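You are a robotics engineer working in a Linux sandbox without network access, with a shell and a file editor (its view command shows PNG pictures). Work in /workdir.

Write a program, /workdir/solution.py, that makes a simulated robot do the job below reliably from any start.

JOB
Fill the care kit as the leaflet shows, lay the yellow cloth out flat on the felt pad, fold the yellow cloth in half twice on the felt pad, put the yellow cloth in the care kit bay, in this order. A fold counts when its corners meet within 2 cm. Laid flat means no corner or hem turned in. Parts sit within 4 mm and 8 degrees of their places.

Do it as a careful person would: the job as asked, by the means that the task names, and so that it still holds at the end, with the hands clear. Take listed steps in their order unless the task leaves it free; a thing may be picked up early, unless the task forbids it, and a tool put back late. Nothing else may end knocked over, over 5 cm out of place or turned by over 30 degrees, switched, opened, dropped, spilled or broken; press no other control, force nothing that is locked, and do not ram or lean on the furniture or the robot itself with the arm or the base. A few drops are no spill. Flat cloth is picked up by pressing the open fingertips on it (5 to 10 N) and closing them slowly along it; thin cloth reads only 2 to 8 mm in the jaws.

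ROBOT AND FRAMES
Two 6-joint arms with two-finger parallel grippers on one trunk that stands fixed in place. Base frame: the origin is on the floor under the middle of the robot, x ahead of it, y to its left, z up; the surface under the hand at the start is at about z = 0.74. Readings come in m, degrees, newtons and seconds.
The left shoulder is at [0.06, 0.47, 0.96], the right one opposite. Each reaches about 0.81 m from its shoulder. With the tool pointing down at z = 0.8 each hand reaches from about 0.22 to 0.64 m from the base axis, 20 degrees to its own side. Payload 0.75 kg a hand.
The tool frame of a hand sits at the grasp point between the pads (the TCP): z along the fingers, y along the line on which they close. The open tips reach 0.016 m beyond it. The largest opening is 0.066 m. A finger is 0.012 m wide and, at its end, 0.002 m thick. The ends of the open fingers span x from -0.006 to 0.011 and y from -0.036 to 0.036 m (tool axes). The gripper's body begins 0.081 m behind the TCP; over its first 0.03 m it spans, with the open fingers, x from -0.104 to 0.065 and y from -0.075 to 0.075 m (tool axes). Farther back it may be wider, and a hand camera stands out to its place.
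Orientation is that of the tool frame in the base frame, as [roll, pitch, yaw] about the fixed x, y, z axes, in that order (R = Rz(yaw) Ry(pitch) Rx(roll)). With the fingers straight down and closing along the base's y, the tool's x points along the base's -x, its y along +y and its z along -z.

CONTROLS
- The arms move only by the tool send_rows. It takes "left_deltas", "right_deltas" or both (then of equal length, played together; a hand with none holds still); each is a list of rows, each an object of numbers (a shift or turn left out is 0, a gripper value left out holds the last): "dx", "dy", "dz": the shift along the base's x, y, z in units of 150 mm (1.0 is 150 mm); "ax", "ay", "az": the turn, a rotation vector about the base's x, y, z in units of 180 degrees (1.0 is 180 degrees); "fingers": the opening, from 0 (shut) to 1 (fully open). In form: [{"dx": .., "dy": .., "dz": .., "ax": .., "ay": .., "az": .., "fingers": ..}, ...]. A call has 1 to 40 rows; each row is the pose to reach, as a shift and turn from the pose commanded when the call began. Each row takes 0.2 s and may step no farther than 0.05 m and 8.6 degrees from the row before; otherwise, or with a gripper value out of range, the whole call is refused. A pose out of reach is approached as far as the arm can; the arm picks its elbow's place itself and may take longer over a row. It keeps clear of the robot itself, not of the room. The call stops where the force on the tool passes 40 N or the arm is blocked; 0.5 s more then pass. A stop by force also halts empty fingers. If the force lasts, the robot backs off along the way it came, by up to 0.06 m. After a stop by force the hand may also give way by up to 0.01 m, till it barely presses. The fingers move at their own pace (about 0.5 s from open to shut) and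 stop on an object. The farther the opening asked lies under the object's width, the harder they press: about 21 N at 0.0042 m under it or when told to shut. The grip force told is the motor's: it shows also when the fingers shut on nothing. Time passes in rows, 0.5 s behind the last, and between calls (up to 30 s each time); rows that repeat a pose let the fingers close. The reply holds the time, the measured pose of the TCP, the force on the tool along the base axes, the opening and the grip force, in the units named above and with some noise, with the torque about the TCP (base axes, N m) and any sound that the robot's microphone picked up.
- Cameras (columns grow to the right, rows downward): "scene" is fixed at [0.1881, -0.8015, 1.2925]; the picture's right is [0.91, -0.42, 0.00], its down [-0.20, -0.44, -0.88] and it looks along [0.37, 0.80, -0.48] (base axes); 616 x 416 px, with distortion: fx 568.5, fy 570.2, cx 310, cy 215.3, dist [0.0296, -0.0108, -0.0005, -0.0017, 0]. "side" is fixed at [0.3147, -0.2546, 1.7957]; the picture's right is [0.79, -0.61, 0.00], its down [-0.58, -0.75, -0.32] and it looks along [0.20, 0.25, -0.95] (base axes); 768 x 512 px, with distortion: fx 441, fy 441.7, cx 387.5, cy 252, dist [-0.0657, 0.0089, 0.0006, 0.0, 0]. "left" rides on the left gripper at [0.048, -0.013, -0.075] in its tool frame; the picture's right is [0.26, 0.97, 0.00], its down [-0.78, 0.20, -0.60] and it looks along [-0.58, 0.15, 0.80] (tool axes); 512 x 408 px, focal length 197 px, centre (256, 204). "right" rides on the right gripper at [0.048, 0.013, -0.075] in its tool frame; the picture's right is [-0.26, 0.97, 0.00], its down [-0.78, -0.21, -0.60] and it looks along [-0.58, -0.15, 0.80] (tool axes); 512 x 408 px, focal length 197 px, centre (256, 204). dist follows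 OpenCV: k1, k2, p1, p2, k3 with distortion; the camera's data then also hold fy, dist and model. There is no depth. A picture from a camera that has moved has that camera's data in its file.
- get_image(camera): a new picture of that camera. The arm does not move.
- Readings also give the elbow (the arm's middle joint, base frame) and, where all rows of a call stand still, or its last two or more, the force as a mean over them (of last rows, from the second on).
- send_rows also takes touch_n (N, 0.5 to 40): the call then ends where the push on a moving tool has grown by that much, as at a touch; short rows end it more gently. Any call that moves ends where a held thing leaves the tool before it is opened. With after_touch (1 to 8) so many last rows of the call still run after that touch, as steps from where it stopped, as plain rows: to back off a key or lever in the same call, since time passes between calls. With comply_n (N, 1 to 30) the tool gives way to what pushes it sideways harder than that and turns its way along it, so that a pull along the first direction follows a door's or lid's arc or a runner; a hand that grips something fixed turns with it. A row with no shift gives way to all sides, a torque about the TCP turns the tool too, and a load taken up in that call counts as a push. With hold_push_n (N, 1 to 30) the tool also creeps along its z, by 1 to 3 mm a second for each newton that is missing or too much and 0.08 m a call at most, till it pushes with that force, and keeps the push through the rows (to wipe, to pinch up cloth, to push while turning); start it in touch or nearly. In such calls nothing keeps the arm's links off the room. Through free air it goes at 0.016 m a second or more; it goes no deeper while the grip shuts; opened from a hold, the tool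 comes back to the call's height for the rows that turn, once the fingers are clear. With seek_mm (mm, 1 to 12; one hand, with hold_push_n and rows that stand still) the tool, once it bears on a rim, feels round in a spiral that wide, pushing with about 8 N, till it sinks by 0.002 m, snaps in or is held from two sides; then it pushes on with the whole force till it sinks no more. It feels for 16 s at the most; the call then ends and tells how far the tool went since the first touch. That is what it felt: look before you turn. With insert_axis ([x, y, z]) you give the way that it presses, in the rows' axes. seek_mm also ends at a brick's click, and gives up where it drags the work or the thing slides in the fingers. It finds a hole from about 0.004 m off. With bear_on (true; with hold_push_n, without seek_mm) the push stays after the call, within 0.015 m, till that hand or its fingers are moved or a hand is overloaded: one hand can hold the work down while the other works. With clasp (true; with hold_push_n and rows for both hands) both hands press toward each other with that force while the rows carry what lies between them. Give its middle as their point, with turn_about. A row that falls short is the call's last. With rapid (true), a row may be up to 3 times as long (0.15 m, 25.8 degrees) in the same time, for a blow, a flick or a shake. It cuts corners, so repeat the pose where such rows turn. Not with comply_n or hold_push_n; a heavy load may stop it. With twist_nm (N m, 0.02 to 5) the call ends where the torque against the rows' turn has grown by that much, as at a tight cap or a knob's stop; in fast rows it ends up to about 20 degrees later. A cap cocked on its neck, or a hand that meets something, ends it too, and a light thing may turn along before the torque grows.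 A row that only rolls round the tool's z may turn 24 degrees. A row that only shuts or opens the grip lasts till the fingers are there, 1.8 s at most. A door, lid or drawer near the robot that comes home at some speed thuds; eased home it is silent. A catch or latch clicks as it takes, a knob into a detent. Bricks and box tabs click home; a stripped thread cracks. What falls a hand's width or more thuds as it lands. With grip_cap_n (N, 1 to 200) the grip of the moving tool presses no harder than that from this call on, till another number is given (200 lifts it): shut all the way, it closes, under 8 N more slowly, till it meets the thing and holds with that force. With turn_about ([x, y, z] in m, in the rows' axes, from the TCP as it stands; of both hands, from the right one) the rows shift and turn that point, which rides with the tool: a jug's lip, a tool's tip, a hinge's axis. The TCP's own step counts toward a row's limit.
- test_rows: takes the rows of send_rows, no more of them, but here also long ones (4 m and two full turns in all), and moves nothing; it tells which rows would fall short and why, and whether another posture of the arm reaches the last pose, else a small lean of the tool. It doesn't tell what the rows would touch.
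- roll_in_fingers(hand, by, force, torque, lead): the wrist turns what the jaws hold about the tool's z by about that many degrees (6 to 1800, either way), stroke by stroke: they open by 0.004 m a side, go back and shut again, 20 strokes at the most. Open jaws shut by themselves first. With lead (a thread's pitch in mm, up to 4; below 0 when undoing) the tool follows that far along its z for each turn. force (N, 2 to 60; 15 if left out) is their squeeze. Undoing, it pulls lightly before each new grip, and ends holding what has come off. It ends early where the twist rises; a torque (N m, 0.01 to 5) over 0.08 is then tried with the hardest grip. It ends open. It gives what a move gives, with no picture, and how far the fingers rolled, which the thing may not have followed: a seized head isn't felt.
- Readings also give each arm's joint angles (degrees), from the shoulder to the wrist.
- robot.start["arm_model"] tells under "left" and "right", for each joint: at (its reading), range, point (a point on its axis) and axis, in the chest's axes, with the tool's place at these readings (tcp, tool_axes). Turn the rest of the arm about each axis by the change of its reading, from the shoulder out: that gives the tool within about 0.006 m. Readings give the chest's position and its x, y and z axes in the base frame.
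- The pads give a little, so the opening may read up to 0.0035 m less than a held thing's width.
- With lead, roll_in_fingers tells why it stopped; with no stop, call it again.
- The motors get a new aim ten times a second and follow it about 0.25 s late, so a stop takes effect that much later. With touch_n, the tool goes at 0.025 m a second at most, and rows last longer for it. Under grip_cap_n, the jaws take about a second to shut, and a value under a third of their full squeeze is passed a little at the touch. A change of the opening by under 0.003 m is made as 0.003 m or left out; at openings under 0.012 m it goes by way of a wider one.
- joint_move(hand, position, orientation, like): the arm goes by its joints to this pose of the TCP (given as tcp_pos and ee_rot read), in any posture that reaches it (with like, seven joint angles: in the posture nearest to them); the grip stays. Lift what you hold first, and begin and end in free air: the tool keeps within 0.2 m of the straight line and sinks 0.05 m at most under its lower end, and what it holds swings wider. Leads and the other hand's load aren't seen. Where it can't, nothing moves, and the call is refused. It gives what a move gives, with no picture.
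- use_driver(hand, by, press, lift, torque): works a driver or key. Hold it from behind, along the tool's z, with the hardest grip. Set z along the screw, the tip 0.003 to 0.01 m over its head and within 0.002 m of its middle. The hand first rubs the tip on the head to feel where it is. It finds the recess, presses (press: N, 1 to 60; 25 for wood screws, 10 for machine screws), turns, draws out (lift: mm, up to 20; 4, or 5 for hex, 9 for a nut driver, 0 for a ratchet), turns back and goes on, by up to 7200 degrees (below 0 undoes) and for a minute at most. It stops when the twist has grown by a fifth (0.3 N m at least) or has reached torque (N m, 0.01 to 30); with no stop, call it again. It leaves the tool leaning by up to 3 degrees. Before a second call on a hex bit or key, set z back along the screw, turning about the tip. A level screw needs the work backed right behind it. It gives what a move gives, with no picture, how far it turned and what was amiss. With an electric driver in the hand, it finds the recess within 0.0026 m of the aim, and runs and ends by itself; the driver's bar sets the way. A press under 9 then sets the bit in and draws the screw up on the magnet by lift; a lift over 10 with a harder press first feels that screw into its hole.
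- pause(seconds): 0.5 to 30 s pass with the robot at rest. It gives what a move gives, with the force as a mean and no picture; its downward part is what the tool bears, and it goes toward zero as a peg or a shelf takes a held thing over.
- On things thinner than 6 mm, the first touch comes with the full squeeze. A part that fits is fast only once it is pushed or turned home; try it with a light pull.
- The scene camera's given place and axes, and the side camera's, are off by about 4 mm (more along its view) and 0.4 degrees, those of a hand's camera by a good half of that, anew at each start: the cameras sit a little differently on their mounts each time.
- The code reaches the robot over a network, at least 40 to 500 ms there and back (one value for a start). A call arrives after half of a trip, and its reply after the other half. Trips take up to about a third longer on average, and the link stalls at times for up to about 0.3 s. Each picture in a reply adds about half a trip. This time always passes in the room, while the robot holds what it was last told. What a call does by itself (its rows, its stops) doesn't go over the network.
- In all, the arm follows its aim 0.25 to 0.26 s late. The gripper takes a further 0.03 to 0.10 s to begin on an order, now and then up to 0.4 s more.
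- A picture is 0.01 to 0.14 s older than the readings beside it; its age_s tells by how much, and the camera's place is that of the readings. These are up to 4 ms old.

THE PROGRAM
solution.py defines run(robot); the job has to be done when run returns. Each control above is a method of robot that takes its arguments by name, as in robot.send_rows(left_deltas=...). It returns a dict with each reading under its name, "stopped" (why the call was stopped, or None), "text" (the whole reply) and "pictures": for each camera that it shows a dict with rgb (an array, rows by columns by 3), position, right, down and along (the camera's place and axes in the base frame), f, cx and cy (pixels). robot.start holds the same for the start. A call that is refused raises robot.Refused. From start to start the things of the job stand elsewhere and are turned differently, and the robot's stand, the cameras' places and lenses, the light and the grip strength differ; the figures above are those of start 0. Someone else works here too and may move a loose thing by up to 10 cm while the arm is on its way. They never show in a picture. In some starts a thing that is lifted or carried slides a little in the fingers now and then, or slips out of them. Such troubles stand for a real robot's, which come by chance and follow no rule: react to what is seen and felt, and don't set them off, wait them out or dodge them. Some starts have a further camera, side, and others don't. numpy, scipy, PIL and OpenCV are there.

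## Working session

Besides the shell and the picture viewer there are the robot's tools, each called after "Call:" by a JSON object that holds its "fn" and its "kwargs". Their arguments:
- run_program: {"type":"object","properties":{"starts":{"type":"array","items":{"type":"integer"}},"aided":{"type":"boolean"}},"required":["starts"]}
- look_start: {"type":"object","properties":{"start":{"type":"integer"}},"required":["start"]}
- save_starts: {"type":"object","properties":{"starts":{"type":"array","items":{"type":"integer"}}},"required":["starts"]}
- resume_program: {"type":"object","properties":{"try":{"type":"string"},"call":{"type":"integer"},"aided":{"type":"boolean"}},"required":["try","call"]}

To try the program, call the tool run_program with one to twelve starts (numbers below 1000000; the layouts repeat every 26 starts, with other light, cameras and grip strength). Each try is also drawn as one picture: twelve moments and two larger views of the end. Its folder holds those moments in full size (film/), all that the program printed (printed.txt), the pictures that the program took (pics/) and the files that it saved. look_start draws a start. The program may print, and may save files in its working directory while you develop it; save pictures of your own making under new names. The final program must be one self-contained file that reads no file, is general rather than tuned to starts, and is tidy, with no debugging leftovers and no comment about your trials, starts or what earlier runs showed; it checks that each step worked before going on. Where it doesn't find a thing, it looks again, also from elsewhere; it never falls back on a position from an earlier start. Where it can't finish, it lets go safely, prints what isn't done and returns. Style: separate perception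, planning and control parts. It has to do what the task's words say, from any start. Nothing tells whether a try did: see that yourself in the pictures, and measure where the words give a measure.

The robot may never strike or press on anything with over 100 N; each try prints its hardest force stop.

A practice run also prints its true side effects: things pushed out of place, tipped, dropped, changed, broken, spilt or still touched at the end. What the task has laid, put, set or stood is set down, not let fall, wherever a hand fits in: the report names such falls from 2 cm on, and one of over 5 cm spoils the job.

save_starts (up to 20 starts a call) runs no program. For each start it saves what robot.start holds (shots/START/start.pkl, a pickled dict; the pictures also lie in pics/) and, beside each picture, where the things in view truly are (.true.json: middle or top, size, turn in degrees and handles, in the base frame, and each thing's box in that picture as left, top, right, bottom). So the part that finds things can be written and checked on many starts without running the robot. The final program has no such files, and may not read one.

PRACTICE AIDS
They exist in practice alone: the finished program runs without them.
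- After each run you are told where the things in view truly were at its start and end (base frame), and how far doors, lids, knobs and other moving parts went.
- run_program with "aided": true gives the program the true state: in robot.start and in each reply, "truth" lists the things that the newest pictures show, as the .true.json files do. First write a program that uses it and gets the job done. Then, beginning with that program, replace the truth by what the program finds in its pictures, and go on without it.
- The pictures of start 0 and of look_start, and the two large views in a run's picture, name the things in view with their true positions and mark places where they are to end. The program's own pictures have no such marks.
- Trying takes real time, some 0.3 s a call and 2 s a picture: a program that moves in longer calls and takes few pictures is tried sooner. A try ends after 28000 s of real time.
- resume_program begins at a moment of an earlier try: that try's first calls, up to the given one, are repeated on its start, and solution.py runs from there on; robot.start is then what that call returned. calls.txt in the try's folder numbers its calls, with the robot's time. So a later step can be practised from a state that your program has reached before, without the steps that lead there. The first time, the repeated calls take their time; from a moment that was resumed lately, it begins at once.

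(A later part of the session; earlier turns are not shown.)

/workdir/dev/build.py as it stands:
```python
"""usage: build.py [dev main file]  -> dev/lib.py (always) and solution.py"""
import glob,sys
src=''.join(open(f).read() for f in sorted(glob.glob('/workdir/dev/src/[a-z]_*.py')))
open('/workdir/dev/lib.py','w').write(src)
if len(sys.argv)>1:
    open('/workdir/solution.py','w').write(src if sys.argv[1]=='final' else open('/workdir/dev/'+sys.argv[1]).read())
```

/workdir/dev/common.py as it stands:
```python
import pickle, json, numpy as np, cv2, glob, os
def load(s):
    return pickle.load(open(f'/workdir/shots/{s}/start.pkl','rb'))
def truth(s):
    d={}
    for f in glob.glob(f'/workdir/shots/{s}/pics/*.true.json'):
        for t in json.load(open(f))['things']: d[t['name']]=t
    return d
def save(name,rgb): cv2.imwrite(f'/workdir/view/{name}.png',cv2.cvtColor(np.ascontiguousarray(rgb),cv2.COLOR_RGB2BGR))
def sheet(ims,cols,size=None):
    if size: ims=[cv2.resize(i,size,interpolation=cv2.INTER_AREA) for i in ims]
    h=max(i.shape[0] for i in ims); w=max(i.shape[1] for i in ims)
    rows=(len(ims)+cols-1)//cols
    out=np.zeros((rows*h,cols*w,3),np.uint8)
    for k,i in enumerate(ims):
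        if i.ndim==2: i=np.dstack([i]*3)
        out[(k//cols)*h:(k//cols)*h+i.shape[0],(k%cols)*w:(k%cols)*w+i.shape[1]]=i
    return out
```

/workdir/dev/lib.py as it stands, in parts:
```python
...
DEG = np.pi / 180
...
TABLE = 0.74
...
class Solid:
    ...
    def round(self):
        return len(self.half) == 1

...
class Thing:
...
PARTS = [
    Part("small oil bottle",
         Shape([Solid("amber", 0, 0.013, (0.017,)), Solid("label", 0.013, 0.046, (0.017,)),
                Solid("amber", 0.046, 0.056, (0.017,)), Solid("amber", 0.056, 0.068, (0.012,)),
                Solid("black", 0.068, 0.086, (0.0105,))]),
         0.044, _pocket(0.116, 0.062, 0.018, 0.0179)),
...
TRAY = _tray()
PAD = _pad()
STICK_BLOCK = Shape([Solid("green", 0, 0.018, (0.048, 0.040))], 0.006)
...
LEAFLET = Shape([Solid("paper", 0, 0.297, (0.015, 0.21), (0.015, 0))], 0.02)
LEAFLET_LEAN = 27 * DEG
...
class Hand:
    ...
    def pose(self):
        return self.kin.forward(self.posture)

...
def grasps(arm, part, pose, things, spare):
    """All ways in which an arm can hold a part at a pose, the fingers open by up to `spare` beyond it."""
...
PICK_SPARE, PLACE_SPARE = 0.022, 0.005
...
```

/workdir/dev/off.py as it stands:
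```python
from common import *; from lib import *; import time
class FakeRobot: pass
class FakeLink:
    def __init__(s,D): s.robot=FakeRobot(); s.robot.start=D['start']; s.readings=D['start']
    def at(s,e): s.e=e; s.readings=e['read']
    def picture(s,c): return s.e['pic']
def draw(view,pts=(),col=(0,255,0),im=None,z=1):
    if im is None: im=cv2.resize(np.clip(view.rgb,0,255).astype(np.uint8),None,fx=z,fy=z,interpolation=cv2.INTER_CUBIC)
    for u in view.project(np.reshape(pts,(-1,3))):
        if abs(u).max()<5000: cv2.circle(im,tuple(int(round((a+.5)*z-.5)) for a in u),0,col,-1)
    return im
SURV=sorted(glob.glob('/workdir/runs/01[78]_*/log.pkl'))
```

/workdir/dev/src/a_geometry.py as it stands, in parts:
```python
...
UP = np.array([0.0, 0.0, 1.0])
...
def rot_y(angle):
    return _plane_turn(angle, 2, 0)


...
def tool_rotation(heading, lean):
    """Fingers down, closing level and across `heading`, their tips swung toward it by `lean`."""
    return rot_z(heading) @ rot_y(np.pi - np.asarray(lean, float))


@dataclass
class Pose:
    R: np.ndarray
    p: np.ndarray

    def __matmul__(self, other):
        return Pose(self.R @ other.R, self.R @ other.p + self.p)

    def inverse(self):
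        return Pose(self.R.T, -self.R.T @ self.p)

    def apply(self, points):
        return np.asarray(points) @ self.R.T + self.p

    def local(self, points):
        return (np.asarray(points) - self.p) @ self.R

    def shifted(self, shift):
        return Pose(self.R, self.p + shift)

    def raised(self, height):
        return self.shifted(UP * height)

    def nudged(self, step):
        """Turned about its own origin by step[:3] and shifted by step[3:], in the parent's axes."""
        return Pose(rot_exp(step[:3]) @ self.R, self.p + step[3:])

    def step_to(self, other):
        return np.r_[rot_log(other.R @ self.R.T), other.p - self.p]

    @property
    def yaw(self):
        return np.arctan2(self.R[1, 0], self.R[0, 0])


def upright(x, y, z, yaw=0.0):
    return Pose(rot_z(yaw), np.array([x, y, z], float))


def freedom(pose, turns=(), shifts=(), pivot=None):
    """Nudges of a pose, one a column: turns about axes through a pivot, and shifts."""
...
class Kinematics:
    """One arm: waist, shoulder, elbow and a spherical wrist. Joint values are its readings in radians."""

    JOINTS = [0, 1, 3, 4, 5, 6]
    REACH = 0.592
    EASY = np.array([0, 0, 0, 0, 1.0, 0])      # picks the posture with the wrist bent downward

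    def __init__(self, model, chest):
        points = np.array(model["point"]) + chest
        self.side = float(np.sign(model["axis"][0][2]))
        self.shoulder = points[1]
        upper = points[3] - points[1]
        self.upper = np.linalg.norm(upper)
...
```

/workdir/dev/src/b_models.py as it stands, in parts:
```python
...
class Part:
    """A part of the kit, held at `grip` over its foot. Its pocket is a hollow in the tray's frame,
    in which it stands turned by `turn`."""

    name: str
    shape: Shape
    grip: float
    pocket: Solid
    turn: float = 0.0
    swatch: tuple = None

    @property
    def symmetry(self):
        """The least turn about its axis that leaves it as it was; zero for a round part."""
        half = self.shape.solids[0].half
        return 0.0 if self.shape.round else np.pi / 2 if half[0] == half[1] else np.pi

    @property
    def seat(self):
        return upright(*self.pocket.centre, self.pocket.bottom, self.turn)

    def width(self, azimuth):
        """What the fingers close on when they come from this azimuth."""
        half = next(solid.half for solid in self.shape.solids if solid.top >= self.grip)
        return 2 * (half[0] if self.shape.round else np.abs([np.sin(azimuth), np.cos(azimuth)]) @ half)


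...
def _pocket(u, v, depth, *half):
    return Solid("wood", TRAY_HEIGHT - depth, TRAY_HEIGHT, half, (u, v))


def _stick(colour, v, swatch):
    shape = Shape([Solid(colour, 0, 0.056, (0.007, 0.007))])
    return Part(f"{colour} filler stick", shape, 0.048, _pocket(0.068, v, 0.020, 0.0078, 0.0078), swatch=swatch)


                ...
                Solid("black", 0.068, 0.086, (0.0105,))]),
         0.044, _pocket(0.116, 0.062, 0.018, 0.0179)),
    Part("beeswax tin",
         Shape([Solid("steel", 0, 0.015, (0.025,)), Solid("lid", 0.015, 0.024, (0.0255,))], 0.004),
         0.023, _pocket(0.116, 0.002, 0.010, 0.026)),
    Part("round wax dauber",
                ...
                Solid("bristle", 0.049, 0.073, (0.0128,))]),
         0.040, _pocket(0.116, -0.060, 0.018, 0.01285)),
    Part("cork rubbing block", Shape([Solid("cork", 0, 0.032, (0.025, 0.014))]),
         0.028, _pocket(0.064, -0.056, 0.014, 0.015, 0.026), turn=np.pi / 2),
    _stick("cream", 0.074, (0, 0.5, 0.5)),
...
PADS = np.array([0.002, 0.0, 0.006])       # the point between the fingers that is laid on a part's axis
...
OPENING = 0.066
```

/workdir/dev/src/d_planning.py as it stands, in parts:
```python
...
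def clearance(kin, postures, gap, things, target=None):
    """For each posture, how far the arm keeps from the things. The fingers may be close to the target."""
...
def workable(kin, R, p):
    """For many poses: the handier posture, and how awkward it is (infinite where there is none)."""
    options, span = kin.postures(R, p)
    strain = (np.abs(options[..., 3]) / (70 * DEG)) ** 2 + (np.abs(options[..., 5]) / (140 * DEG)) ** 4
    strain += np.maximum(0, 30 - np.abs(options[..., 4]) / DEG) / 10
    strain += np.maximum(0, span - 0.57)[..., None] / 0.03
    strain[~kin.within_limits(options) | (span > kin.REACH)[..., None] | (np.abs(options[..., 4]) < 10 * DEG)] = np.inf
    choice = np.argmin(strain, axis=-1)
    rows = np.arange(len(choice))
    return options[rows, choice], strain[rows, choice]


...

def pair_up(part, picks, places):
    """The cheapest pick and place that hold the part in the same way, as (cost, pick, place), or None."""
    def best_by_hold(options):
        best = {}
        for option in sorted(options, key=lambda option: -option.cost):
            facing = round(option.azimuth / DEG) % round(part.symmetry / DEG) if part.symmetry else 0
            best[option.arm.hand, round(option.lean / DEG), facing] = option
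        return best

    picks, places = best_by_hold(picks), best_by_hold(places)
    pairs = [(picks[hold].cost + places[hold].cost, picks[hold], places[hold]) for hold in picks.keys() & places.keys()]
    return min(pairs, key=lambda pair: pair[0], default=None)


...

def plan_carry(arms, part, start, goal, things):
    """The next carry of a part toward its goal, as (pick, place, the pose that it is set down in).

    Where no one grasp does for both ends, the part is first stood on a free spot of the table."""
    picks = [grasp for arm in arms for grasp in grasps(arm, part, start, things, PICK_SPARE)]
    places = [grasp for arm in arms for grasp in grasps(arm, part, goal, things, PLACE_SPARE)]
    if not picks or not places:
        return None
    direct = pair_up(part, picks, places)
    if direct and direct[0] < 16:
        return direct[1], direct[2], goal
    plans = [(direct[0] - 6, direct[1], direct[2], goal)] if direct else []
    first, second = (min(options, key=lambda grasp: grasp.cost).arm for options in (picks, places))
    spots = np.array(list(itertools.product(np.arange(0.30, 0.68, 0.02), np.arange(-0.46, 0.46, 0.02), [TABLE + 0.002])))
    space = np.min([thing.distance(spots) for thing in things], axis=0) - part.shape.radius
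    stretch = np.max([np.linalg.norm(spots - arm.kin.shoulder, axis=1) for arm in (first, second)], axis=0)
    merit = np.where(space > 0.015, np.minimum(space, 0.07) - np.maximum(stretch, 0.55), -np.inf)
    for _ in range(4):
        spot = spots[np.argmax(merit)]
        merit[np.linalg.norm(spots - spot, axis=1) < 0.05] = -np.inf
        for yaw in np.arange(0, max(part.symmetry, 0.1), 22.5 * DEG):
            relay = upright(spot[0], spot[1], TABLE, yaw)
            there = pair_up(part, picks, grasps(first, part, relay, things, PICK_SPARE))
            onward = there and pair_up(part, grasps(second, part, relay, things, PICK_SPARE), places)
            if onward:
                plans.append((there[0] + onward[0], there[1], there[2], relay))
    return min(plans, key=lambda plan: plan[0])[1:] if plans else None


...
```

View /workdir/start0/pics/000_scene.png

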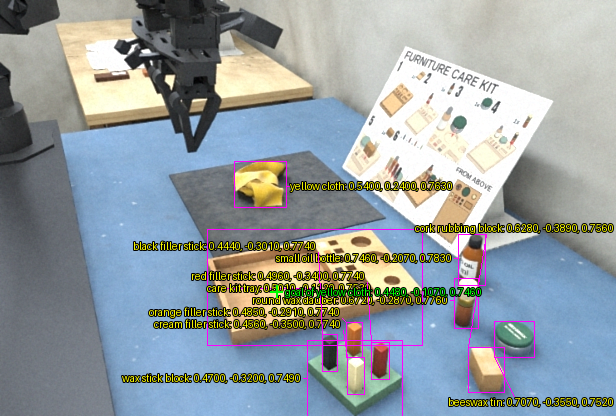

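View /workdir/start0/pics/000_side.png

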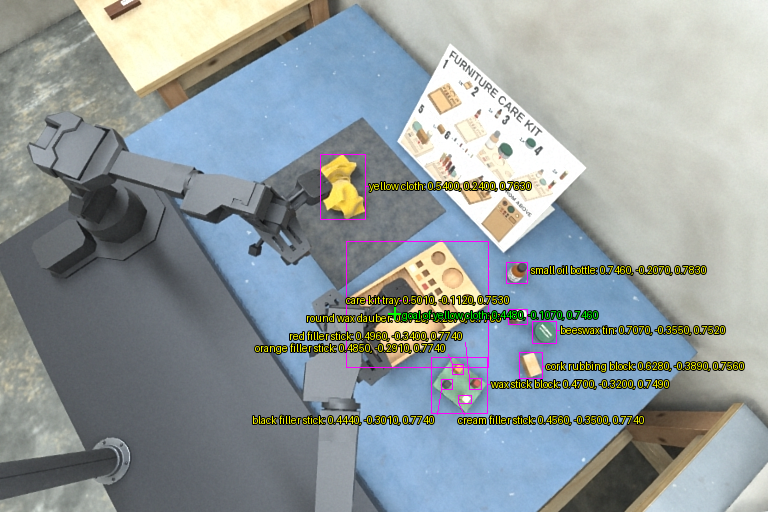

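```bash
cd /workdir/dev; cat m_survey.py; cat t10.py; cat t13.py; python -c "
from common import *
T=truth(0)
for k,v in T.items(): print(k,{a:b for a,b in v.items() if a not in('name','box')})
"
```

```text
import sys; sys.path.insert(0,'/workdir/dev')
from lib import *
from rec import *
def viewpose(arm,target,turn,lean,dist):
    d=np.array(target)-arm.kin.shoulder; az=np.arctan2(d[1],d[0])
    sight=arm.mount.R@unit([0,-.42,1])
    for extra in range(0,60,3):
        R=tool_rotation(az+turn*DEG*(1-extra/60),(lean+extra)*DEG)
        P=Pose(R,np.array(target)-R@(arm.mount.p+sight*dist))
        q=arm.kin.inverse(P,np.array([0,0,0,0,1,0]))
        if q is not None and P.p[2]>.89: return q
def run(robot):
    r=Rec(robot); L=Link(r); A={h:Arm(L,h) for h in('left','right')}; mv=[]
    def park(h): a=A[h]; a.swing(a.kin.inverse(Pose(tool_rotation(0,15*DEG),np.array([.38,a.kin.shoulder[1],1.0])),np.array([0,0,0,0,1,0])))
    def see(h,*args):
        a=A[h]; q=viewpose(a,*args)
        if q is None: print('no',h,args); return
        a.swing(q); a.grip(*[[.066,.066,0.,.035][len(mv)%4]]*2); a.look(); mv.append((h,q,a.aim,a.way,dict(L.readings)))
    park('left')
    for args in(([.53,-.08,.74],0,5,.38),([.53,-.08,.74],60,0,.28),([.53,-.08,.74],-50,20,.30),([.53,-.08,.74],0,35,.33),([.45,-.26,.74],0,0,.28),([.68,-.28,.74],0,10,.30),([.62,-.25,.74],50,10,.28)): see('right',*args)
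    park('right')
    for args in(([.55,.22,.74],0,-5,.40),([.55,.22,.74],60,0,.30),([.55,.22,.74],-60,10,.30),([.55,.22,.74],20,30,.33),([.53,-.05,.74],0,15,.30)): see('left',*args)
    park('left'); L.picture('scene')
    r.done(mv=mv)
from off import *
import sys
out={}
for f in SURV:
    D=pickle.load(open(f,'rb')); L=FakeLink(D); C=Calibration(['left','right'],['tray','pad']); H={h:Hand(L,h,C) for h in('left','right')}; known={}; ims=[]; t0=time.time(); print(f); V=[]
    FIX=[View(p,camera_pose(p),table_gain(p['rgb'])) for c,p in D['start']['pictures'].items() if c=='scene']
    for i,e in enumerate(D['log'][:12]):
        L.at(e); h=H[e['cam']]; v=h.look(); msg=''
        if i in(0,8) and h.gap>.06:
            ft=h.register_fingers(v); msg+=f'fing {ft} {(C.seat(h.hand)[3:]*1000).round(1)} '
        for name,shape in(('tray',TRAY),('pad',PAD)):
            if name not in known:
                if (name,i) not in(('tray',0),('pad',7)): continue
                th=search([v]+FIX,shape,[upright(0,0,TABLE)],.03,np.arange(-60,91,30)*DEG if name=='tray' else [0]); print(name,th.pose.p.round(3),round(th.pose.yaw/DEG),colour_support([v]+FIX,th)); C.place(name,th.pose); known[name]=1
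            P=C.landmark(name); J=C.effects(h,P,name); B=C.basis(J); rough=np.linalg.norm(B[3:])>.004; h.fit=None; T0=h.pose
            ok=h.register(v,name,shape,rough=rough)
            if h.fit: msg+=f'| {name} r{int(rough)} {int(ok)} sup {h.fit.support:.2f} n {h.fit.count} chi {h.fit.step@h.fit.step:.1f} d {np.linalg.norm(T0.step_to(h.pose)[3:])*1000:.1f} '
        (print(' ',i,msg) if ' 0 sup' in msg or 'fing' in msg else 0); im=None
        for name,shape in(('tray',TRAY),('pad',PAD)):
            if name in known: P=C.landmark(name); im=draw(v,P.apply(visible_outline(v,Thing(shape,P)).points),im=im)
        ims.append(im); V.append((e,v.pose,h.pose,h.gain,h.gap))
    T=D['log'][-1]['truth']; print('  tray',C.landmark('tray').p.round(4),round(C.landmark('tray').yaw/DEG,1),T['care kit tray']['centre'],T['care kit tray']['yaw']+90,'pad',C.landmark('pad').p.round(4),round(C.landmark('pad').yaw/DEG,1),round(time.time()-t0,1))
    for h in H: print('  ',h,(C.state[C.at[h,'offsets']]/DEG).round(1),(C.seat(h)[:3]/DEG).round(2))
    out[f]=(V,C.landmark('tray'),C.landmark('pad'),T)
    if f==SURV[0]: save('a',sheet(ims,4,(384,306)))
pickle.dump(out,open('surv.pkl','wb'))
from off import *
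S=pickle.load(open('surv.pkl','rb'))
def views(f):
    V,tray,pad,T=S[f]; out=[]
    for e,pose,tool,gain,gap in V:
        v=View(e['pic'],pose,gain); v.hide_fingers(tool,gap); out.append(v)
    t=T['care kit tray']; G=tray@upright(*t['centre'][:2],TABLE,(t['yaw']+90)*DEG+0*pad.yaw).inverse()
    G=Pose(rot_z(pad.yaw),np.zeros(3)); G.p=tray.p-G.apply([*t['centre'][:2],TABLE])
    things={}
    for name,shape in [(p.name,p.shape) for p in PARTS]+[('wax stick block',STICK_BLOCK)]:
        t=T[name]; things[name]=Thing(shape,G@upright(*t['centre'][:2],t['foot_top_z'][0],t['yaw']*DEG))
    return out,things,Thing(TRAY,tray),Thing(PAD,pad)
if __name__=='__main__':
  ims=[]
  for name in [p.name for p in PARTS[:4]]+['wax stick block']:
    c=[]
    for f in S:
        V,things,tray,pad=views(f); th=things[name]
        for v in V[:7]:
            u=v.project(th.middle); d=v.pose.local(th.middle); pts=th.pose.apply(th.shape.corners)
            if v.sees(pts,[]).mean()>.98:
                el=unit(v.pose.p-th.middle)[2]; c.append((np.linalg.norm(d)*(.3+el),v,th))
    c.sort(key=lambda a:a[0])
    for _,v,th in c[:6]:
        # look straight at it, upright
        z=unit(th.middle-v.pose.p); x=unit(np.cross(z,UP)); y=np.cross(z,x); g=(np.mgrid[:250,:250]-125)/250*.12
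        P=th.middle+g[1][...,None]*x+g[0][...,None]*y; im=np.clip(sample(v.rgb,v.project(P)),0,255).astype(np.uint8)
        for p in th.pose.apply(visible_outline(v,th).points):
            r=p-v.pose.p; r=r/(r@z)*np.linalg.norm(th.middle-v.pose.p); cv2.circle(im,(int(r@x/.12*250+125.5),int(r@y/.12*250+125.5)),0,(255,0,255),-1)
        ims.append(im)
  save('a',sheet(ims,6))
care kit tray {'centre': [0.501, -0.112, 0.753], 'size': [0.192, 0.3, 0.026], 'yaw': -95.0, 'tilt': 0, 'foot_top_z': [0.74, 0.766]}
small oil bottle {'centre': [0.746, -0.207, 0.783], 'size': [0.034, 0.034, 0.086], 'yaw': -114.0, 'tilt': 0, 'foot_top_z': [0.74, 0.826]}
beeswax tin {'centre': [0.707, -0.355, 0.752], 'size': [0.051, 0.051, 0.024], 'yaw': -89.0, 'tilt': 0, 'foot_top_z': [0.74, 0.764]}
round wax dauber {'centre': [0.672, -0.287, 0.776], 'size': [0.027, 0.027, 0.073], 'yaw': -94.0, 'tilt': 0, 'foot_top_z': [0.74, 0.813]}
cork rubbing block {'centre': [0.628, -0.389, 0.756], 'size': [0.05, 0.028, 0.032], 'yaw': -110.0, 'tilt': 0, 'foot_top_z': [0.74, 0.772]}
cream filler stick {'centre': [0.456, -0.35, 0.774], 'size': [0.014, 0.014, 0.056], 'yaw': -77.0, 'tilt': 0, 'foot_top_z': [0.746, 0.802]}
orange filler stick {'centre': [0.485, -0.291, 0.774], 'size': [0.014, 0.014, 0.056], 'yaw': -77.0, 'tilt': 0, 'foot_top_z': [0.746, 0.802]}
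red filler stick {'centre': [0.496, -0.34, 0.774], 'size': [0.014, 0.014, 0.056], 'yaw': -77.0, 'tilt': 0, 'foot_top_z': [0.746, 0.802]}
black filler stick {'centre': [0.444, -0.301, 0.774], 'size': [0.014, 0.014, 0.056], 'yaw': -77.0, 'tilt': 0, 'foot_top_z': [0.746, 0.802]}
yellow cloth {'centre': [0.54, 0.24, 0.763], 'corners': [[0.48, 0.21, 0.769], [0.56, 0.159, 0.744], [0.612, 0.332, 0.748], [0.536, 0.326, 0.748]], 'top_z': 0.796, 'own_corners': [[0.505, 0.229, 0.744], [0.56, 0.159, 0.744], [0.48, 0.21, 0.769], [0.612, 0.332, 0.748]], 'lies_open': 0.2}
felt pad {'top': [0.555, 0.215, 0.743], 'size': [0.37, 0.35], 'yaw': -90.0}
care kit bay {'top': [0.448, -0.107, 0.746], 'size': [0.174, 0.174], 'yaw': -95.0}
wax stick block {'centre': [0.47, -0.32, 0.749], 'size': [0.096, 0.08, 0.018], 'yaw': -77.0, 'tilt': 0, 'foot_top_z': [0.74, 0.758]}
```

```bash
cd /workdir/dev; python build.py; cat > t16.py <<'EOF'
from off import *
import time,sys
class A: pass
S0=load(0); arms=[]
for h in('left','right'):
    a=A(); a.hand=h; a.kin=Kinematics(S0['arm_model'][h],np.array([0,0,.96])); arms.append(a)
def world(s):
    T=truth(s); t=T['care kit tray']; tray=upright(*t['centre'][:2],TABLE,(t['yaw']+90)*DEG); cc=T['felt pad']['top']
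    th={n:Thing(sh,upright(*T[n]['centre'][:2],T[n]['foot_top_z'][0],T[n]['yaw']*DEG)) for n,sh in [(p.name,p.shape) for p in PARTS]+[('wax stick block',STICK_BLOCK)] if n in T}
    th['tray']=Thing(TRAY,tray); th['pad']=Thing(PAD,upright(cc[0],cc[1],TABLE)); th['leaf']=Thing(LEAFLET,Pose(rot_y(LEAFLET_LEAN),np.array([.755,cc[1]-.15,TABLE])))
    return th,tray
def rng(gs):
    o=''
    for h in('left','right'):
        l=[g.lean/DEG for g in gs if g.arm.hand==h]
        if l: o+=f'{h[0]}{min(l):.0f}-{max(l):.0f}({len(l)})'
    return o or 'NONE'
if __name__=='__main__':
  for s in range(26):
    th,tray=world(s); msg=f'{s:2d} tray {tray.p[:2].round(2)} '
    for p in PARTS[:5]:
        goal=tray@p.seat; things=[t for n,t in th.items() if n!=p.name]
        a=[g for arm in arms for g in grasps(arm,p,th[p.name].pose,things,PICK_SPARE)]; b=[g for arm in arms for g in grasps(arm,p,goal,things,PLACE_SPARE)]
        msg+=f'| {rng(a)} > {rng(b)} '; th[p.name]=Thing(p.shape,goal)
    print(msg)
EOF
python t16.py
```

```text
 0 tray [ 0.5  -0.11] | r50-55(2) > r35-60(30) | r25-50(21) > r45-55(25) | r20-70(86) > r15-75(110) | r0-60(26) > r5-60(22) | r0-75(39) > r40-60(6) 
 1 tray [ 0.51 -0.14] | r35-60(32) > r35-60(36) | r15-50(68) > r45-55(22) | r0-60(249) > r15-75(109) | r0-60(30) > r5-70(23) | r0-75(40) > r30-60(9) 
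 2 tray [ 0.49 -0.07] | NONE > l45-75(21)r45-60(17) | r25-55(5) > r45-55(19) | r10-70(133) > r25-75(73) | r0-60(33) > r15-70(18) | r0-75(39) > l45-65(8)r50-60(3) 
 3 tray [0.57 0.04] | r50-70(8) > l50-70(11) | r30-60(40) > NONE | l40-55(15)r0-70(207) > NONE | r0-60(30) > NONE | l45-55(3)r0-75(51) > l40-60(5) 
 4 tray [ 0.48 -0.08] | r35-70(23) > l45-75(20)r40-60(27) | r35-55(15) > r45-55(24) | r40-70(15) > r20-75(93) | r15-50(14) > r10-50(17) | r0-75(49) > l45-65(9)r45-60(4) 
 5 tray [ 0.52 -0.1 ] | r25-60(54) > r45-60(14) | r5-60(132) > r45-55(18) | r0-60(287) > r25-75(79) | r0-60(35) > r15-65(18) | r0-75(49) > NONE 
 6 tray [ 0.55 -0.15] | r45-55(13) > r40-60(22) | r20-60(29) > r45-55(21) | r0-65(248) > r25-75(70) | r0-60(28) > r15-65(16) | r0-75(42) > r40-60(5) 
 7 tray [ 0.51 -0.16] | r40-60(16) > r30-60(39) | r0-55(113) > r45-55(20) | r0-65(225) > r20-75(99) | r0-60(34) > r5-70(24) | r0-75(50) > r25-55(8) 
 8 tray [ 0.5  -0.07] | r25-70(56) > l45-75(16)r45-60(13) | r15-60(69) > r45-55(20) | r0-70(294) > r25-75(73) | r0-60(29) > r15-70(18) | r0-75(50) > l50-60(3) 
 9 tray [0.49 0.05] | r35-70(31) > l25-75(71) | r15-60(89) > l45-55(6) | r0-70(208) > l45-60(7)r40-75(24) | r0-60(33) > l50-55(2)r45-60(4) | l40-55(4)r0-75(48) > l15-70(18) 
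10 tray [ 0.48 -0.05] | NONE > l40-75(28)r45-60(15) | r20-60(66) > r45-55(23) | r0-70(273) > r25-75(73) | r5-60(8) > r15-70(19) | r0-75(43) > l35-65(11) 
11 tray [ 0.51 -0.12] | NONE > r35-60(33) | r25-60(27) > r45-55(24) | r10-55(125) > r20-75(89) | r0-60(35) > r5-60(20) | r0-75(50) > r35-60(6) 
12 tray [ 0.56 -0.11] | NONE > r55-60(4) | r35-60(25) > r45-55(16) | r0-70(240) > r30-75(50) | r0-60(29) > r20-65(14) | r0-75(50) > NONE 
13 tray [ 0.56 -0.12] | NONE > r55-60(3) | r30-60(12) > r45-55(17) | r0-70(217) > r30-75(46) | r0-50(31) > r20-50(10) | r0-75(40) > NONE 
14 tray [ 0.49 -0.04] | r45-70(8) > l40-75(34)r50-60(8) | r10-60(131) > r45-55(12) | r10-70(144) > r25-75(62) | r0-55(37) > r20-65(17) | r0-75(51) > l35-65(12) 
15 tray [ 0.51 -0.16] | r35-70(24) > r30-60(48) | r35-60(26) > r45-55(20) | r0-70(223) > r15-75(102) | r0-55(33) > r0-55(21) | r0-75(50) > r25-50(8) 
16 tray [ 0.52 -0.06] | NONE > l45-75(15)r55-55(2) | r10-55(103) > r45-55(15) | r0-60(237) > r30-75(47) | r0-60(33) > r20-55(11) | r0-75(53) > l50-60(3) 
17 tray [ 0.53 -0.16] | r25-70(62) > r35-60(35) | r10-60(101) > r45-55(21) | r0-55(299) > r15-75(109) | r0-60(33) > r5-65(22) | r0-75(39) > r35-60(7) Traceback (most recent call last):
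  File "/workdir/dev/t16.py", line 20, in <module>
    th,tray=world(s); msg=f'{s:2d} tray {tray.p[:2].round(2)} '
            ~~~~~^^^
  File "/workdir/dev/t16.py", line 8, in world
    T=truth(s); t=T['care kit tray']; tray=upright(*t['centre'][:2],TABLE,(t['yaw']+90)*DEG); cc=T['felt pad']['top']
                                                                                                 ~^^^^^^^^^^^^
KeyError: 'felt pad'
```

```bash
cd /workdir/dev; python -c "
from t16 import *
k=arms[1].kin
print(k.upper,k.fore,k.hand,k.crook/DEG,(k.limits/DEG).round(1))
for sp in(.58,.592,.597,.6,.603,.605):
    c=(sp**2-k.upper**2-k.fore**2)/(2*k.upper*k.fore); print(sp,np.degrees(np.arccos(c)))
"; cat /workdir/runs/017_start0/printed.txt | tail -30; ls /workdir/shots/0/pics
```

```text
0.30582839959689806 0.29995409648811266 0.19972693859367094 11.229480391781278 [[-175.  175.]
 [-104.   70.]
 [   2.  178.]
 [-175.  175.]
 [-105.  126.]
 [-175.  175.]]
0.58 33.55407363060111
0.592 24.491805611753872
0.597 19.537318670816887
0.6 15.846507473258116
0.603 10.98786725369453
0.605 5.825289985335673
real 48 sim 46.0 calls 43 pics 13
000_left.json
000_left.png
000_left.true.json
000_right.json
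000_right.png
000_right.true.json
000_scene.json
000_scene.png
000_scene.true.json
000_side.json
000_side.png
000_side.true.json
```

```bash
cd /workdir/dev; python - <<'EOF'
import re
p='src/b_models.py'; s=open(p).read()
s=s.replace('''    """A part of the kit, held at `grip` over its foot. Its pocket is a hollow in the tray's frame,
    in which it stands turned by `turn`."""''','''    """A part of the kit, held at one of the heights `grips` over its foot. Its pocket is a hollow in
    the tray's frame, in which it stands turned by `turn`."""''')
s=s.replace("    grip: float\n","    grips: tuple\n")
s=s.replace('''    def width(self, azimuth):
        """What the fingers close on when they come from this azimuth."""
        half = next(solid.half for solid in self.shape.solids if solid.top >= self.grip)''','''    def width(self, azimuth, height):
        """What the fingers close on when they come from this azimuth."""
        half = next(solid.half for solid in self.shape.solids if solid.top >= height)''')
s=s.replace('shape, 0.048, _pocket','shape, (0.049,), _pocket').replace('0.044, _pocket(0.116, 0.062','(0.047, 0.079), _pocket(0.116, 0.062').replace('0.023, _pocket','(0.023,), _pocket').replace('0.040, _pocket','(0.040, 0.062), _pocket').replace('0.028, _pocket','(0.028,), _pocket')
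open(p,'w').write(s)
p='src/a_geometry.py'; s=open(p).read()
s=s.replace("REACH = 0.592","REACH = 0.600")
open(p,'w').write(s)
p='src/d_planning.py'; s=open(p).read()
a=s.index('@dataclass\nclass Grasp'); b=s.index('def plan_carry')
s=s[:a]+'''@dataclass
class Grasp:
    """A way to hold a part. Grasps of the same `hold` sit alike on the part, but for its symmetry."""

    arm: object
    hold: tuple
    tool: Pose
    posture: np.ndarray
    width: float
    gap: float
    cost: float


def grasps(arm, part, pose, things, spares):
    """All ways in which an arm can hold a part at a pose, the fingers open beyond it by one of the spares."""
    azimuths = range(0, 360, 10 if part.shape.round else 90)
    ways = np.array(list(itertools.product(azimuths, range(0, 91, 5), part.grips)))
    R = pose.R @ tool_rotation(ways[:, 0] * DEG, ways[:, 1] * DEG)
    p = pose.apply(UP * ways[:, 2:]) - R @ PADS
    postures, costs = workable(arm.kin, R, p)
    raised, raised_costs = workable(arm.kin, R, p + UP * 0.08)
    costs += (np.maximum(0, np.abs(ways[:, 1] - 15) - 8) / 24) ** 2 + 20 * (ways[:, 2] - part.grips[0])
    usable = np.isfinite(costs + raised_costs) & (np.abs(raised - postures).max(1) < 50 * DEG) & (np.abs(R[:, 2, 1]) < 0.2)
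    widths = np.round([part.width(azimuth * DEG, height) for azimuth, _, height in ways], 4)
    found = []
    for width in set(widths[usable]):
        left = np.flatnonzero(usable & (widths == width))
        for rank, spare in enumerate(spares):
            gap = min(width + spare, OPENING)
            free = clearance(arm.kin, postures[left], gap, things, Thing(part.shape, pose)) if len(left) else np.zeros(0)
            fits = free > (0.0012 if spare == spares[-1] else 0.003)
            for i, space in zip(left[fits], free[fits]):
                facing = round(ways[i, 0] % (part.symmetry / DEG)) if part.symmetry else 0
                cost = costs[i] + max(0, 0.010 - space) / 0.006 + rank + 15 * width
                found.append(Grasp(arm, (arm.hand, facing, *ways[i, 1:]), Pose(R[i], p[i]), postures[i], width, gap, cost))
            left = left[~fits]
    return found


def pair_up(picks, places):
    """The cheapest pick and place that hold the part in the same way, as (cost, pick, place), or None."""
    picks, places = ({grasp.hold: grasp for grasp in sorted(options, key=lambda grasp: -grasp.cost)}
                     for options in (picks, places))
    pairs = [(picks[hold].cost + places[hold].cost, picks[hold], places[hold]) for hold in picks.keys() & places.keys()]
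    return min(pairs, key=lambda pair: pair[0], default=None)


PICK_SPARE, PLACE_SPARE = (0.022, 0.010), (0.014, 0.005)


'''+s[b:]
s=s.replace('pair_up(part, ','pair_up(')
s=s.replace("strain += np.maximum(0, span - 0.57)[..., None] / 0.03","strain += (np.maximum(0, span - 0.57)[..., None] / 0.016) ** 2")
open(p,'w').write(s)
s=open('t16.py').read()
s=s.replace("cc=T['felt pad']['top']","cc=np.array(T['yellow cloth']['centre'])+[.015,-.025,0]").replace("g.lean/DEG","g.hold[2]")
open('t16.py','w').write(s)
EOF
python build.py; python t16.py
```

```text
 0 tray [ 0.5  -0.11] | r45-80(17) > r35-80(106) | r20-50(24) > r45-55(25) | r15-80(221) > r10-90(281) | r0-60(29) > r0-60(27) | r0-80(42) > r35-60(9) 
 1 tray [ 0.51 -0.14] | r30-80(104) > r30-80(126) | r10-50(83) > r45-55(22) | r0-70(562) > r15-90(277) | r0-60(32) > r0-70(29) | r0-80(42) > r25-60(11) 
 2 tray [ 0.49 -0.07] | r55-75(12) > l40-90(76)r40-80(60) | r25-55(6) > r45-55(19) | r5-75(341) > r20-90(185) | r0-60(36) > r10-70(21) | r0-80(42) > l40-65(10)r50-60(3) 
 3 tray [0.57 0.04] | r45-85(46) > l45-85(49) | r30-60(40) > NONE | l40-65(45)r0-80(500) > NONE | r0-60(30) > NONE | l40-55(4)r0-80(57) > l35-60(6) 
 4 tray [ 0.48 -0.08] | r35-85(98) > l40-90(72)r35-80(93) | r35-55(15) > r45-55(24) | r40-70(44) > r15-85(244) | r10-50(16) > r0-50(21) | r0-80(52) > l40-65(11)r40-60(6) 
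 5 tray [ 0.52 -0.1 ] | r25-80(161) > r40-80(61) | r0-60(189) > r45-55(18) | r0-70(630) > r20-90(206) | r0-60(35) > r10-65(21) | r0-80(53) > NONE 
 6 tray [ 0.55 -0.15] | r40-80(58) > r35-80(79) | r15-60(36) > r45-55(21) | r0-70(564) > r20-85(192) | r0-60(28) > r10-65(19) | r0-80(45) > r35-60(6) 
 7 tray [ 0.51 -0.16] | r35-80(74) > r30-80(138) | r0-55(159) > r45-55(20) | r0-70(523) > r15-90(260) | r0-60(36) > r0-70(29) | r0-80(54) > r20-55(11) 
 8 tray [ 0.5  -0.07] | r25-85(171) > l45-85(53)r45-80(53) | r15-60(79) > r45-55(20) | r0-75(653) > r20-90(186) | r0-60(32) > r10-70(21) | r0-80(54) > l50-60(3) 
 9 tray [0.49 0.05] | r30-90(115) > l25-90(196) | r10-60(103) > l45-55(6) | l50-60(6)r0-80(500) > l45-70(25)r40-85(70) | r0-60(34) > l50-55(2)r45-60(4) | l35-55(5)r0-80(53) > l10-70(22) 
10 tray [ 0.48 -0.05] | r50-80(18) > l35-90(93)r45-80(58) | r15-60(75) > r45-55(23) | r0-80(607) > r20-80(194) | r0-60(15) > r10-70(21) | r0-80(46) > l30-65(13) 
11 tray [ 0.51 -0.12] | r35-65(32) > r35-80(102) | r20-60(30) > r45-55(24) | r5-70(323) > r15-85(235) | r0-60(36) > r0-60(24) | r0-80(53) > r30-60(8) 
12 tray [ 0.56 -0.11] | r60-75(4) > r50-80(27) | r30-60(27) > r45-55(16) | r0-80(564) > r25-90(143) | r0-60(29) > r15-65(17) | r0-80(54) > NONE 
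13 tray [ 0.56 -0.12] | r60-60(1) > r50-80(29) | r25-60(15) > r45-55(17) | r0-80(525) > r30-85(129) | r0-60(33) > r15-50(12) | r0-80(41) > NONE 
14 tray [ 0.49 -0.04] | r45-85(44) > l35-90(110)r50-80(35) | r5-60(156) > r45-55(12) | r5-80(364) > r25-90(169) | r0-55(37) > r15-65(19) | r0-80(54) > l30-75(15) 
15 tray [ 0.51 -0.16] | r30-85(98) > r25-80(148) | r35-60(28) > r45-55(20) | r0-80(514) > r15-85(264) | r0-55(33) > r0-55(26) | r0-80(52) > r20-55(12) 
16 tray [ 0.52 -0.06] | r50-75(19) > l45-85(55)r50-80(26) | r5-55(121) > r45-55(15) | r0-70(545) > r30-85(129) | r0-60(34) > r15-55(14) | r0-80(57) > l50-60(3) 
17 tray [ 0.53 -0.16] | r25-85(180) > r30-80(113) | r5-60(130) > r45-55(21) | r0-65(649) > r10-90(273) | r0-60(34) > r0-65(27) | r0-80(42) > r30-60(10) 
18 tray [ 0.47 -0.05] | r35-90(97) > l35-90(91)r40-80(74) | r25-60(50) > r45-55(24) | r45-60(16) > r15-90(258) | r0-55(35) > r5-70(24) | r0-80(53) > l30-60(12)r45-45(1) 
19 tray [ 0.54 -0.11] | r15-75(191) > r45-80(41) | r15-50(72) > r45-55(17) | r0-80(613) > r30-85(125) | r0-60(33) > r15-50(8) | r0-80(41) > r45-60(4) 
20 tray [ 0.5  -0.06] | r40-80(53) > l45-85(61)r45-80(43) | r30-60(43) > r45-55(19) | r0-65(511) > r25-85(171) | r0-60(31) > r15-65(18) | r0-80(54) > l45-60(4) 
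21 tray [ 0.55 -0.05] | r35-75(68) > l50-80(17) | r15-60(69) > NONE | r0-75(466) > r40-80(60) | r0-60(33) > r30-55(6) | r0-80(54) > NONE 
22 tray [ 0.57 -0.1 ] | r25-80(156) > r60-65(2) | r0-60(254) > r45-55(8) | r0-80(644) > r30-85(110) | r0-55(31) > r25-55(8) | r0-80(54) > NONE 
23 tray [ 0.58 -0.18] | r55-75(5) > r45-80(47) | r15-60(66) > r45-55(17) | r0-65(620) > r30-85(117) | r0-55(34) > r15-50(8) | r0-80(54) > r40-60(5) 
24 tray [ 0.55 -0.15] | r55-75(7) > r40-80(77) | r0-60(180) > r45-55(23) | r10-80(246) > r20-85(189) | r0-60(35) > r10-65(19) | r0-80(55) > r35-60(6) 
25 tray [ 0.54 -0.16] | r35-75(67) > r35-80(97) | r25-60(33) > r45-55(18) | r0-80(534) > r20-85(189) | r0-45(32) > r5-55(19) | r0-80(43) > r25-55(7) 
```

```bash
cd /workdir/dev; python t10.py 2>&1 | cut -c1-170 | head -60
```

```text
/workdir/runs/017_start0/log.pkl
tray [ 0.507 -0.112  0.74 ] -6 (np.float64(4.4969427139729925), np.float64(39663.76660243741))
pad [0.544 0.215 0.74 ] 1 (np.float64(4.1154582791166865), np.float64(52566.92312891706))
  tray [ 0.4965 -0.1096  0.74  ] -5.4 [0.501, -0.112, 0.753] -5.0 pad [0.5514 0.2175 0.74  ] -0.2 4.1
   left [ 2.2  0.2 -0.1 -5.6  1.   3.3] [ 0.06 -0.13 -0.03]
   right [-0.7  0.2 -0.3  2.5  1.7  0.3] [ 0.04 -0.01  0.  ]
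/workdir/runs/018_start13/log.pkl
tray [ 0.565 -0.119  0.74 ] 1 (np.float64(4.384616461241126), np.float64(34843.473885024534))
  0 fing True [ 0.9  2.7 -0. ] | tray r1 1 sup 0.89 n 458 chi 0.0 d 1.6 
pad [0.608 0.241 0.74 ] -1 (np.float64(3.3961614782280636), np.float64(45148.81399393011))
  8 fing True [ 3.6  0.3 -7.7] | pad r0 1 sup 0.99 n 183 chi 0.3 d 0.9 
  tray [ 0.5625 -0.1265  0.74  ] -1.1 [0.562, -0.122, 0.753] -1.0 pad [0.6081 0.2107 0.74  ] -0.4 4.4
   left [ 0.1  0.2 -0.4  0.9 -1.   2.3] [-0.02 -0.01  0.2 ]
   right [-0.2  0.1 -0.1 -0.7  0.5  1.4] [-0.01 -0.07 -0.14]
/workdir/runs/018_start18/log.pkl
tray [ 0.476 -0.055  0.74 ] -6 (np.float64(4.723555744855855), np.float64(32693.15379075832))
  0 fing True [ 0.5 -0.2  4.1] | tray r1 1 sup 0.86 n 418 chi 0.0 d 3.6 
pad [0.551 0.302 0.74 ] 1 (np.float64(3.0519180330623086), np.float64(74027.84641514241))
  8 fing True [ 0.4 -0.5 -3.2] | pad r0 1 sup 1.00 n 186 chi 0.4 d 0.5 
  tray [ 0.4715 -0.045   0.74  ] -5.3 [0.472, -0.046, 0.753] -5.0 pad [0.5546 0.2666 0.74  ] -0.1 4.1
   left [ 0.5 -0.2  0.3 -1.5 -0.4  1.2] [-0.16 -0.02 -0.  ]
   right [-0.5  0.  -0.2  1.6  0.6 -0.4] [0.06 0.07 0.05]
/workdir/runs/018_start3/log.pkl
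tray [0.565 0.036 0.74 ] 1 (np.float64(4.494344905785529), np.float64(18758.899126374756))
  0 fing True [0.5 2.6 3. ] | tray r1 1 sup 0.83 n 424 chi 0.0 d 2.2 
pad [0.559 0.4   0.74 ] 1 (np.float64(3.1388999830156816), np.float64(70102.47407282394))
  8 fing True [ 0.8  0.5 -2.9] | tray r0 1 sup 0.92 n 327 chi 0.3 d 0.9 | pad r0 1 sup 0.99 n 213 chi 1.3 d 0.4 
  11 | tray r0 1 sup 0.87 n 361 chi 1.1 d 1.1 | pad r0 0 sup 0.52 n 23 chi 6.6 d 0.0 
  tray [0.5779 0.0319 0.74  ] 1.1 [0.575, 0.036, 0.753] 1.0 pad [0.5593 0.3611 0.74  ] -0.3 4.7
   left [ 0.1  0.1 -0.3  1.1 -1.2 -1.3] [ 0.09 -0.02 -0.12]
   right [-0.1 -0.2  0.3 -0.8 -0.5  0.2] [-0.3  -0.16 -0.12]
/workdir/runs/018_start7/log.pkl
tray [ 0.508 -0.159  0.74 ] 1 (np.float64(4.7342661097557), np.float64(30883.012477799195))
  0 fing True [ 2.8  2.7 -0.9] | tray r1 1 sup 0.98 n 465 chi 0.0 d 1.4 
pad [0.546 0.213 0.74 ] 0 (np.float64(2.9366158959676363), np.float64(73038.70031954578))
  8 fing True [-2.7  2.   1.3] | pad r0 1 sup 1.00 n 161 chi 0.3 d 0.5 
  tray [ 0.5123 -0.1619  0.74  ] 2.9 [0.511, -0.157, 0.753] 4.0 pad [0.5594 0.1597 0.74  ] -0.6 3.6
   left [ 0.4  0.1 -0.4  0.5 -1.7 -1.7] [0.01 0.36 0.2 ]
   right [-1.  -0.3  0.6  0.9 -0.1 -3.7] [-0.21 -0.17  0.08]
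/workdir/runs/018_start9/log.pkl
tray [0.494 0.04  0.74 ] -4 (np.float64(4.438976470679561), np.float64(26352.639840948825))
  0 fing True [-1.1  0.6 -0.6] | tray r1 1 sup 0.97 n 432 chi 0.0 d 6.1 
pad [0.551 0.408 0.74 ] 1 (np.float64(3.105293570952396), np.float64(67710.10633843695))
  8 fing True [-1.8  0.3 -0.3] | tray r0 1 sup 0.90 n 204 chi 0.9 d 1.5 | pad r0 1 sup 1.00 n 209 chi 4.4 d 1.5 
  tray [0.4933 0.0574 0.74  ] -3.1 [0.492, 0.053, 0.753] -3.0 pad [0.555  0.3694 0.74  ] 0.3 4.6
   left [-0.2 -0.   0.1 -0.7  0.4  0.3] [-0.11 -0.05 -0.08]
   right [-0.4  0.3 -0.7  2.2 -0.6 -0.4] [ 0.1  -0.08 -0.09]
```

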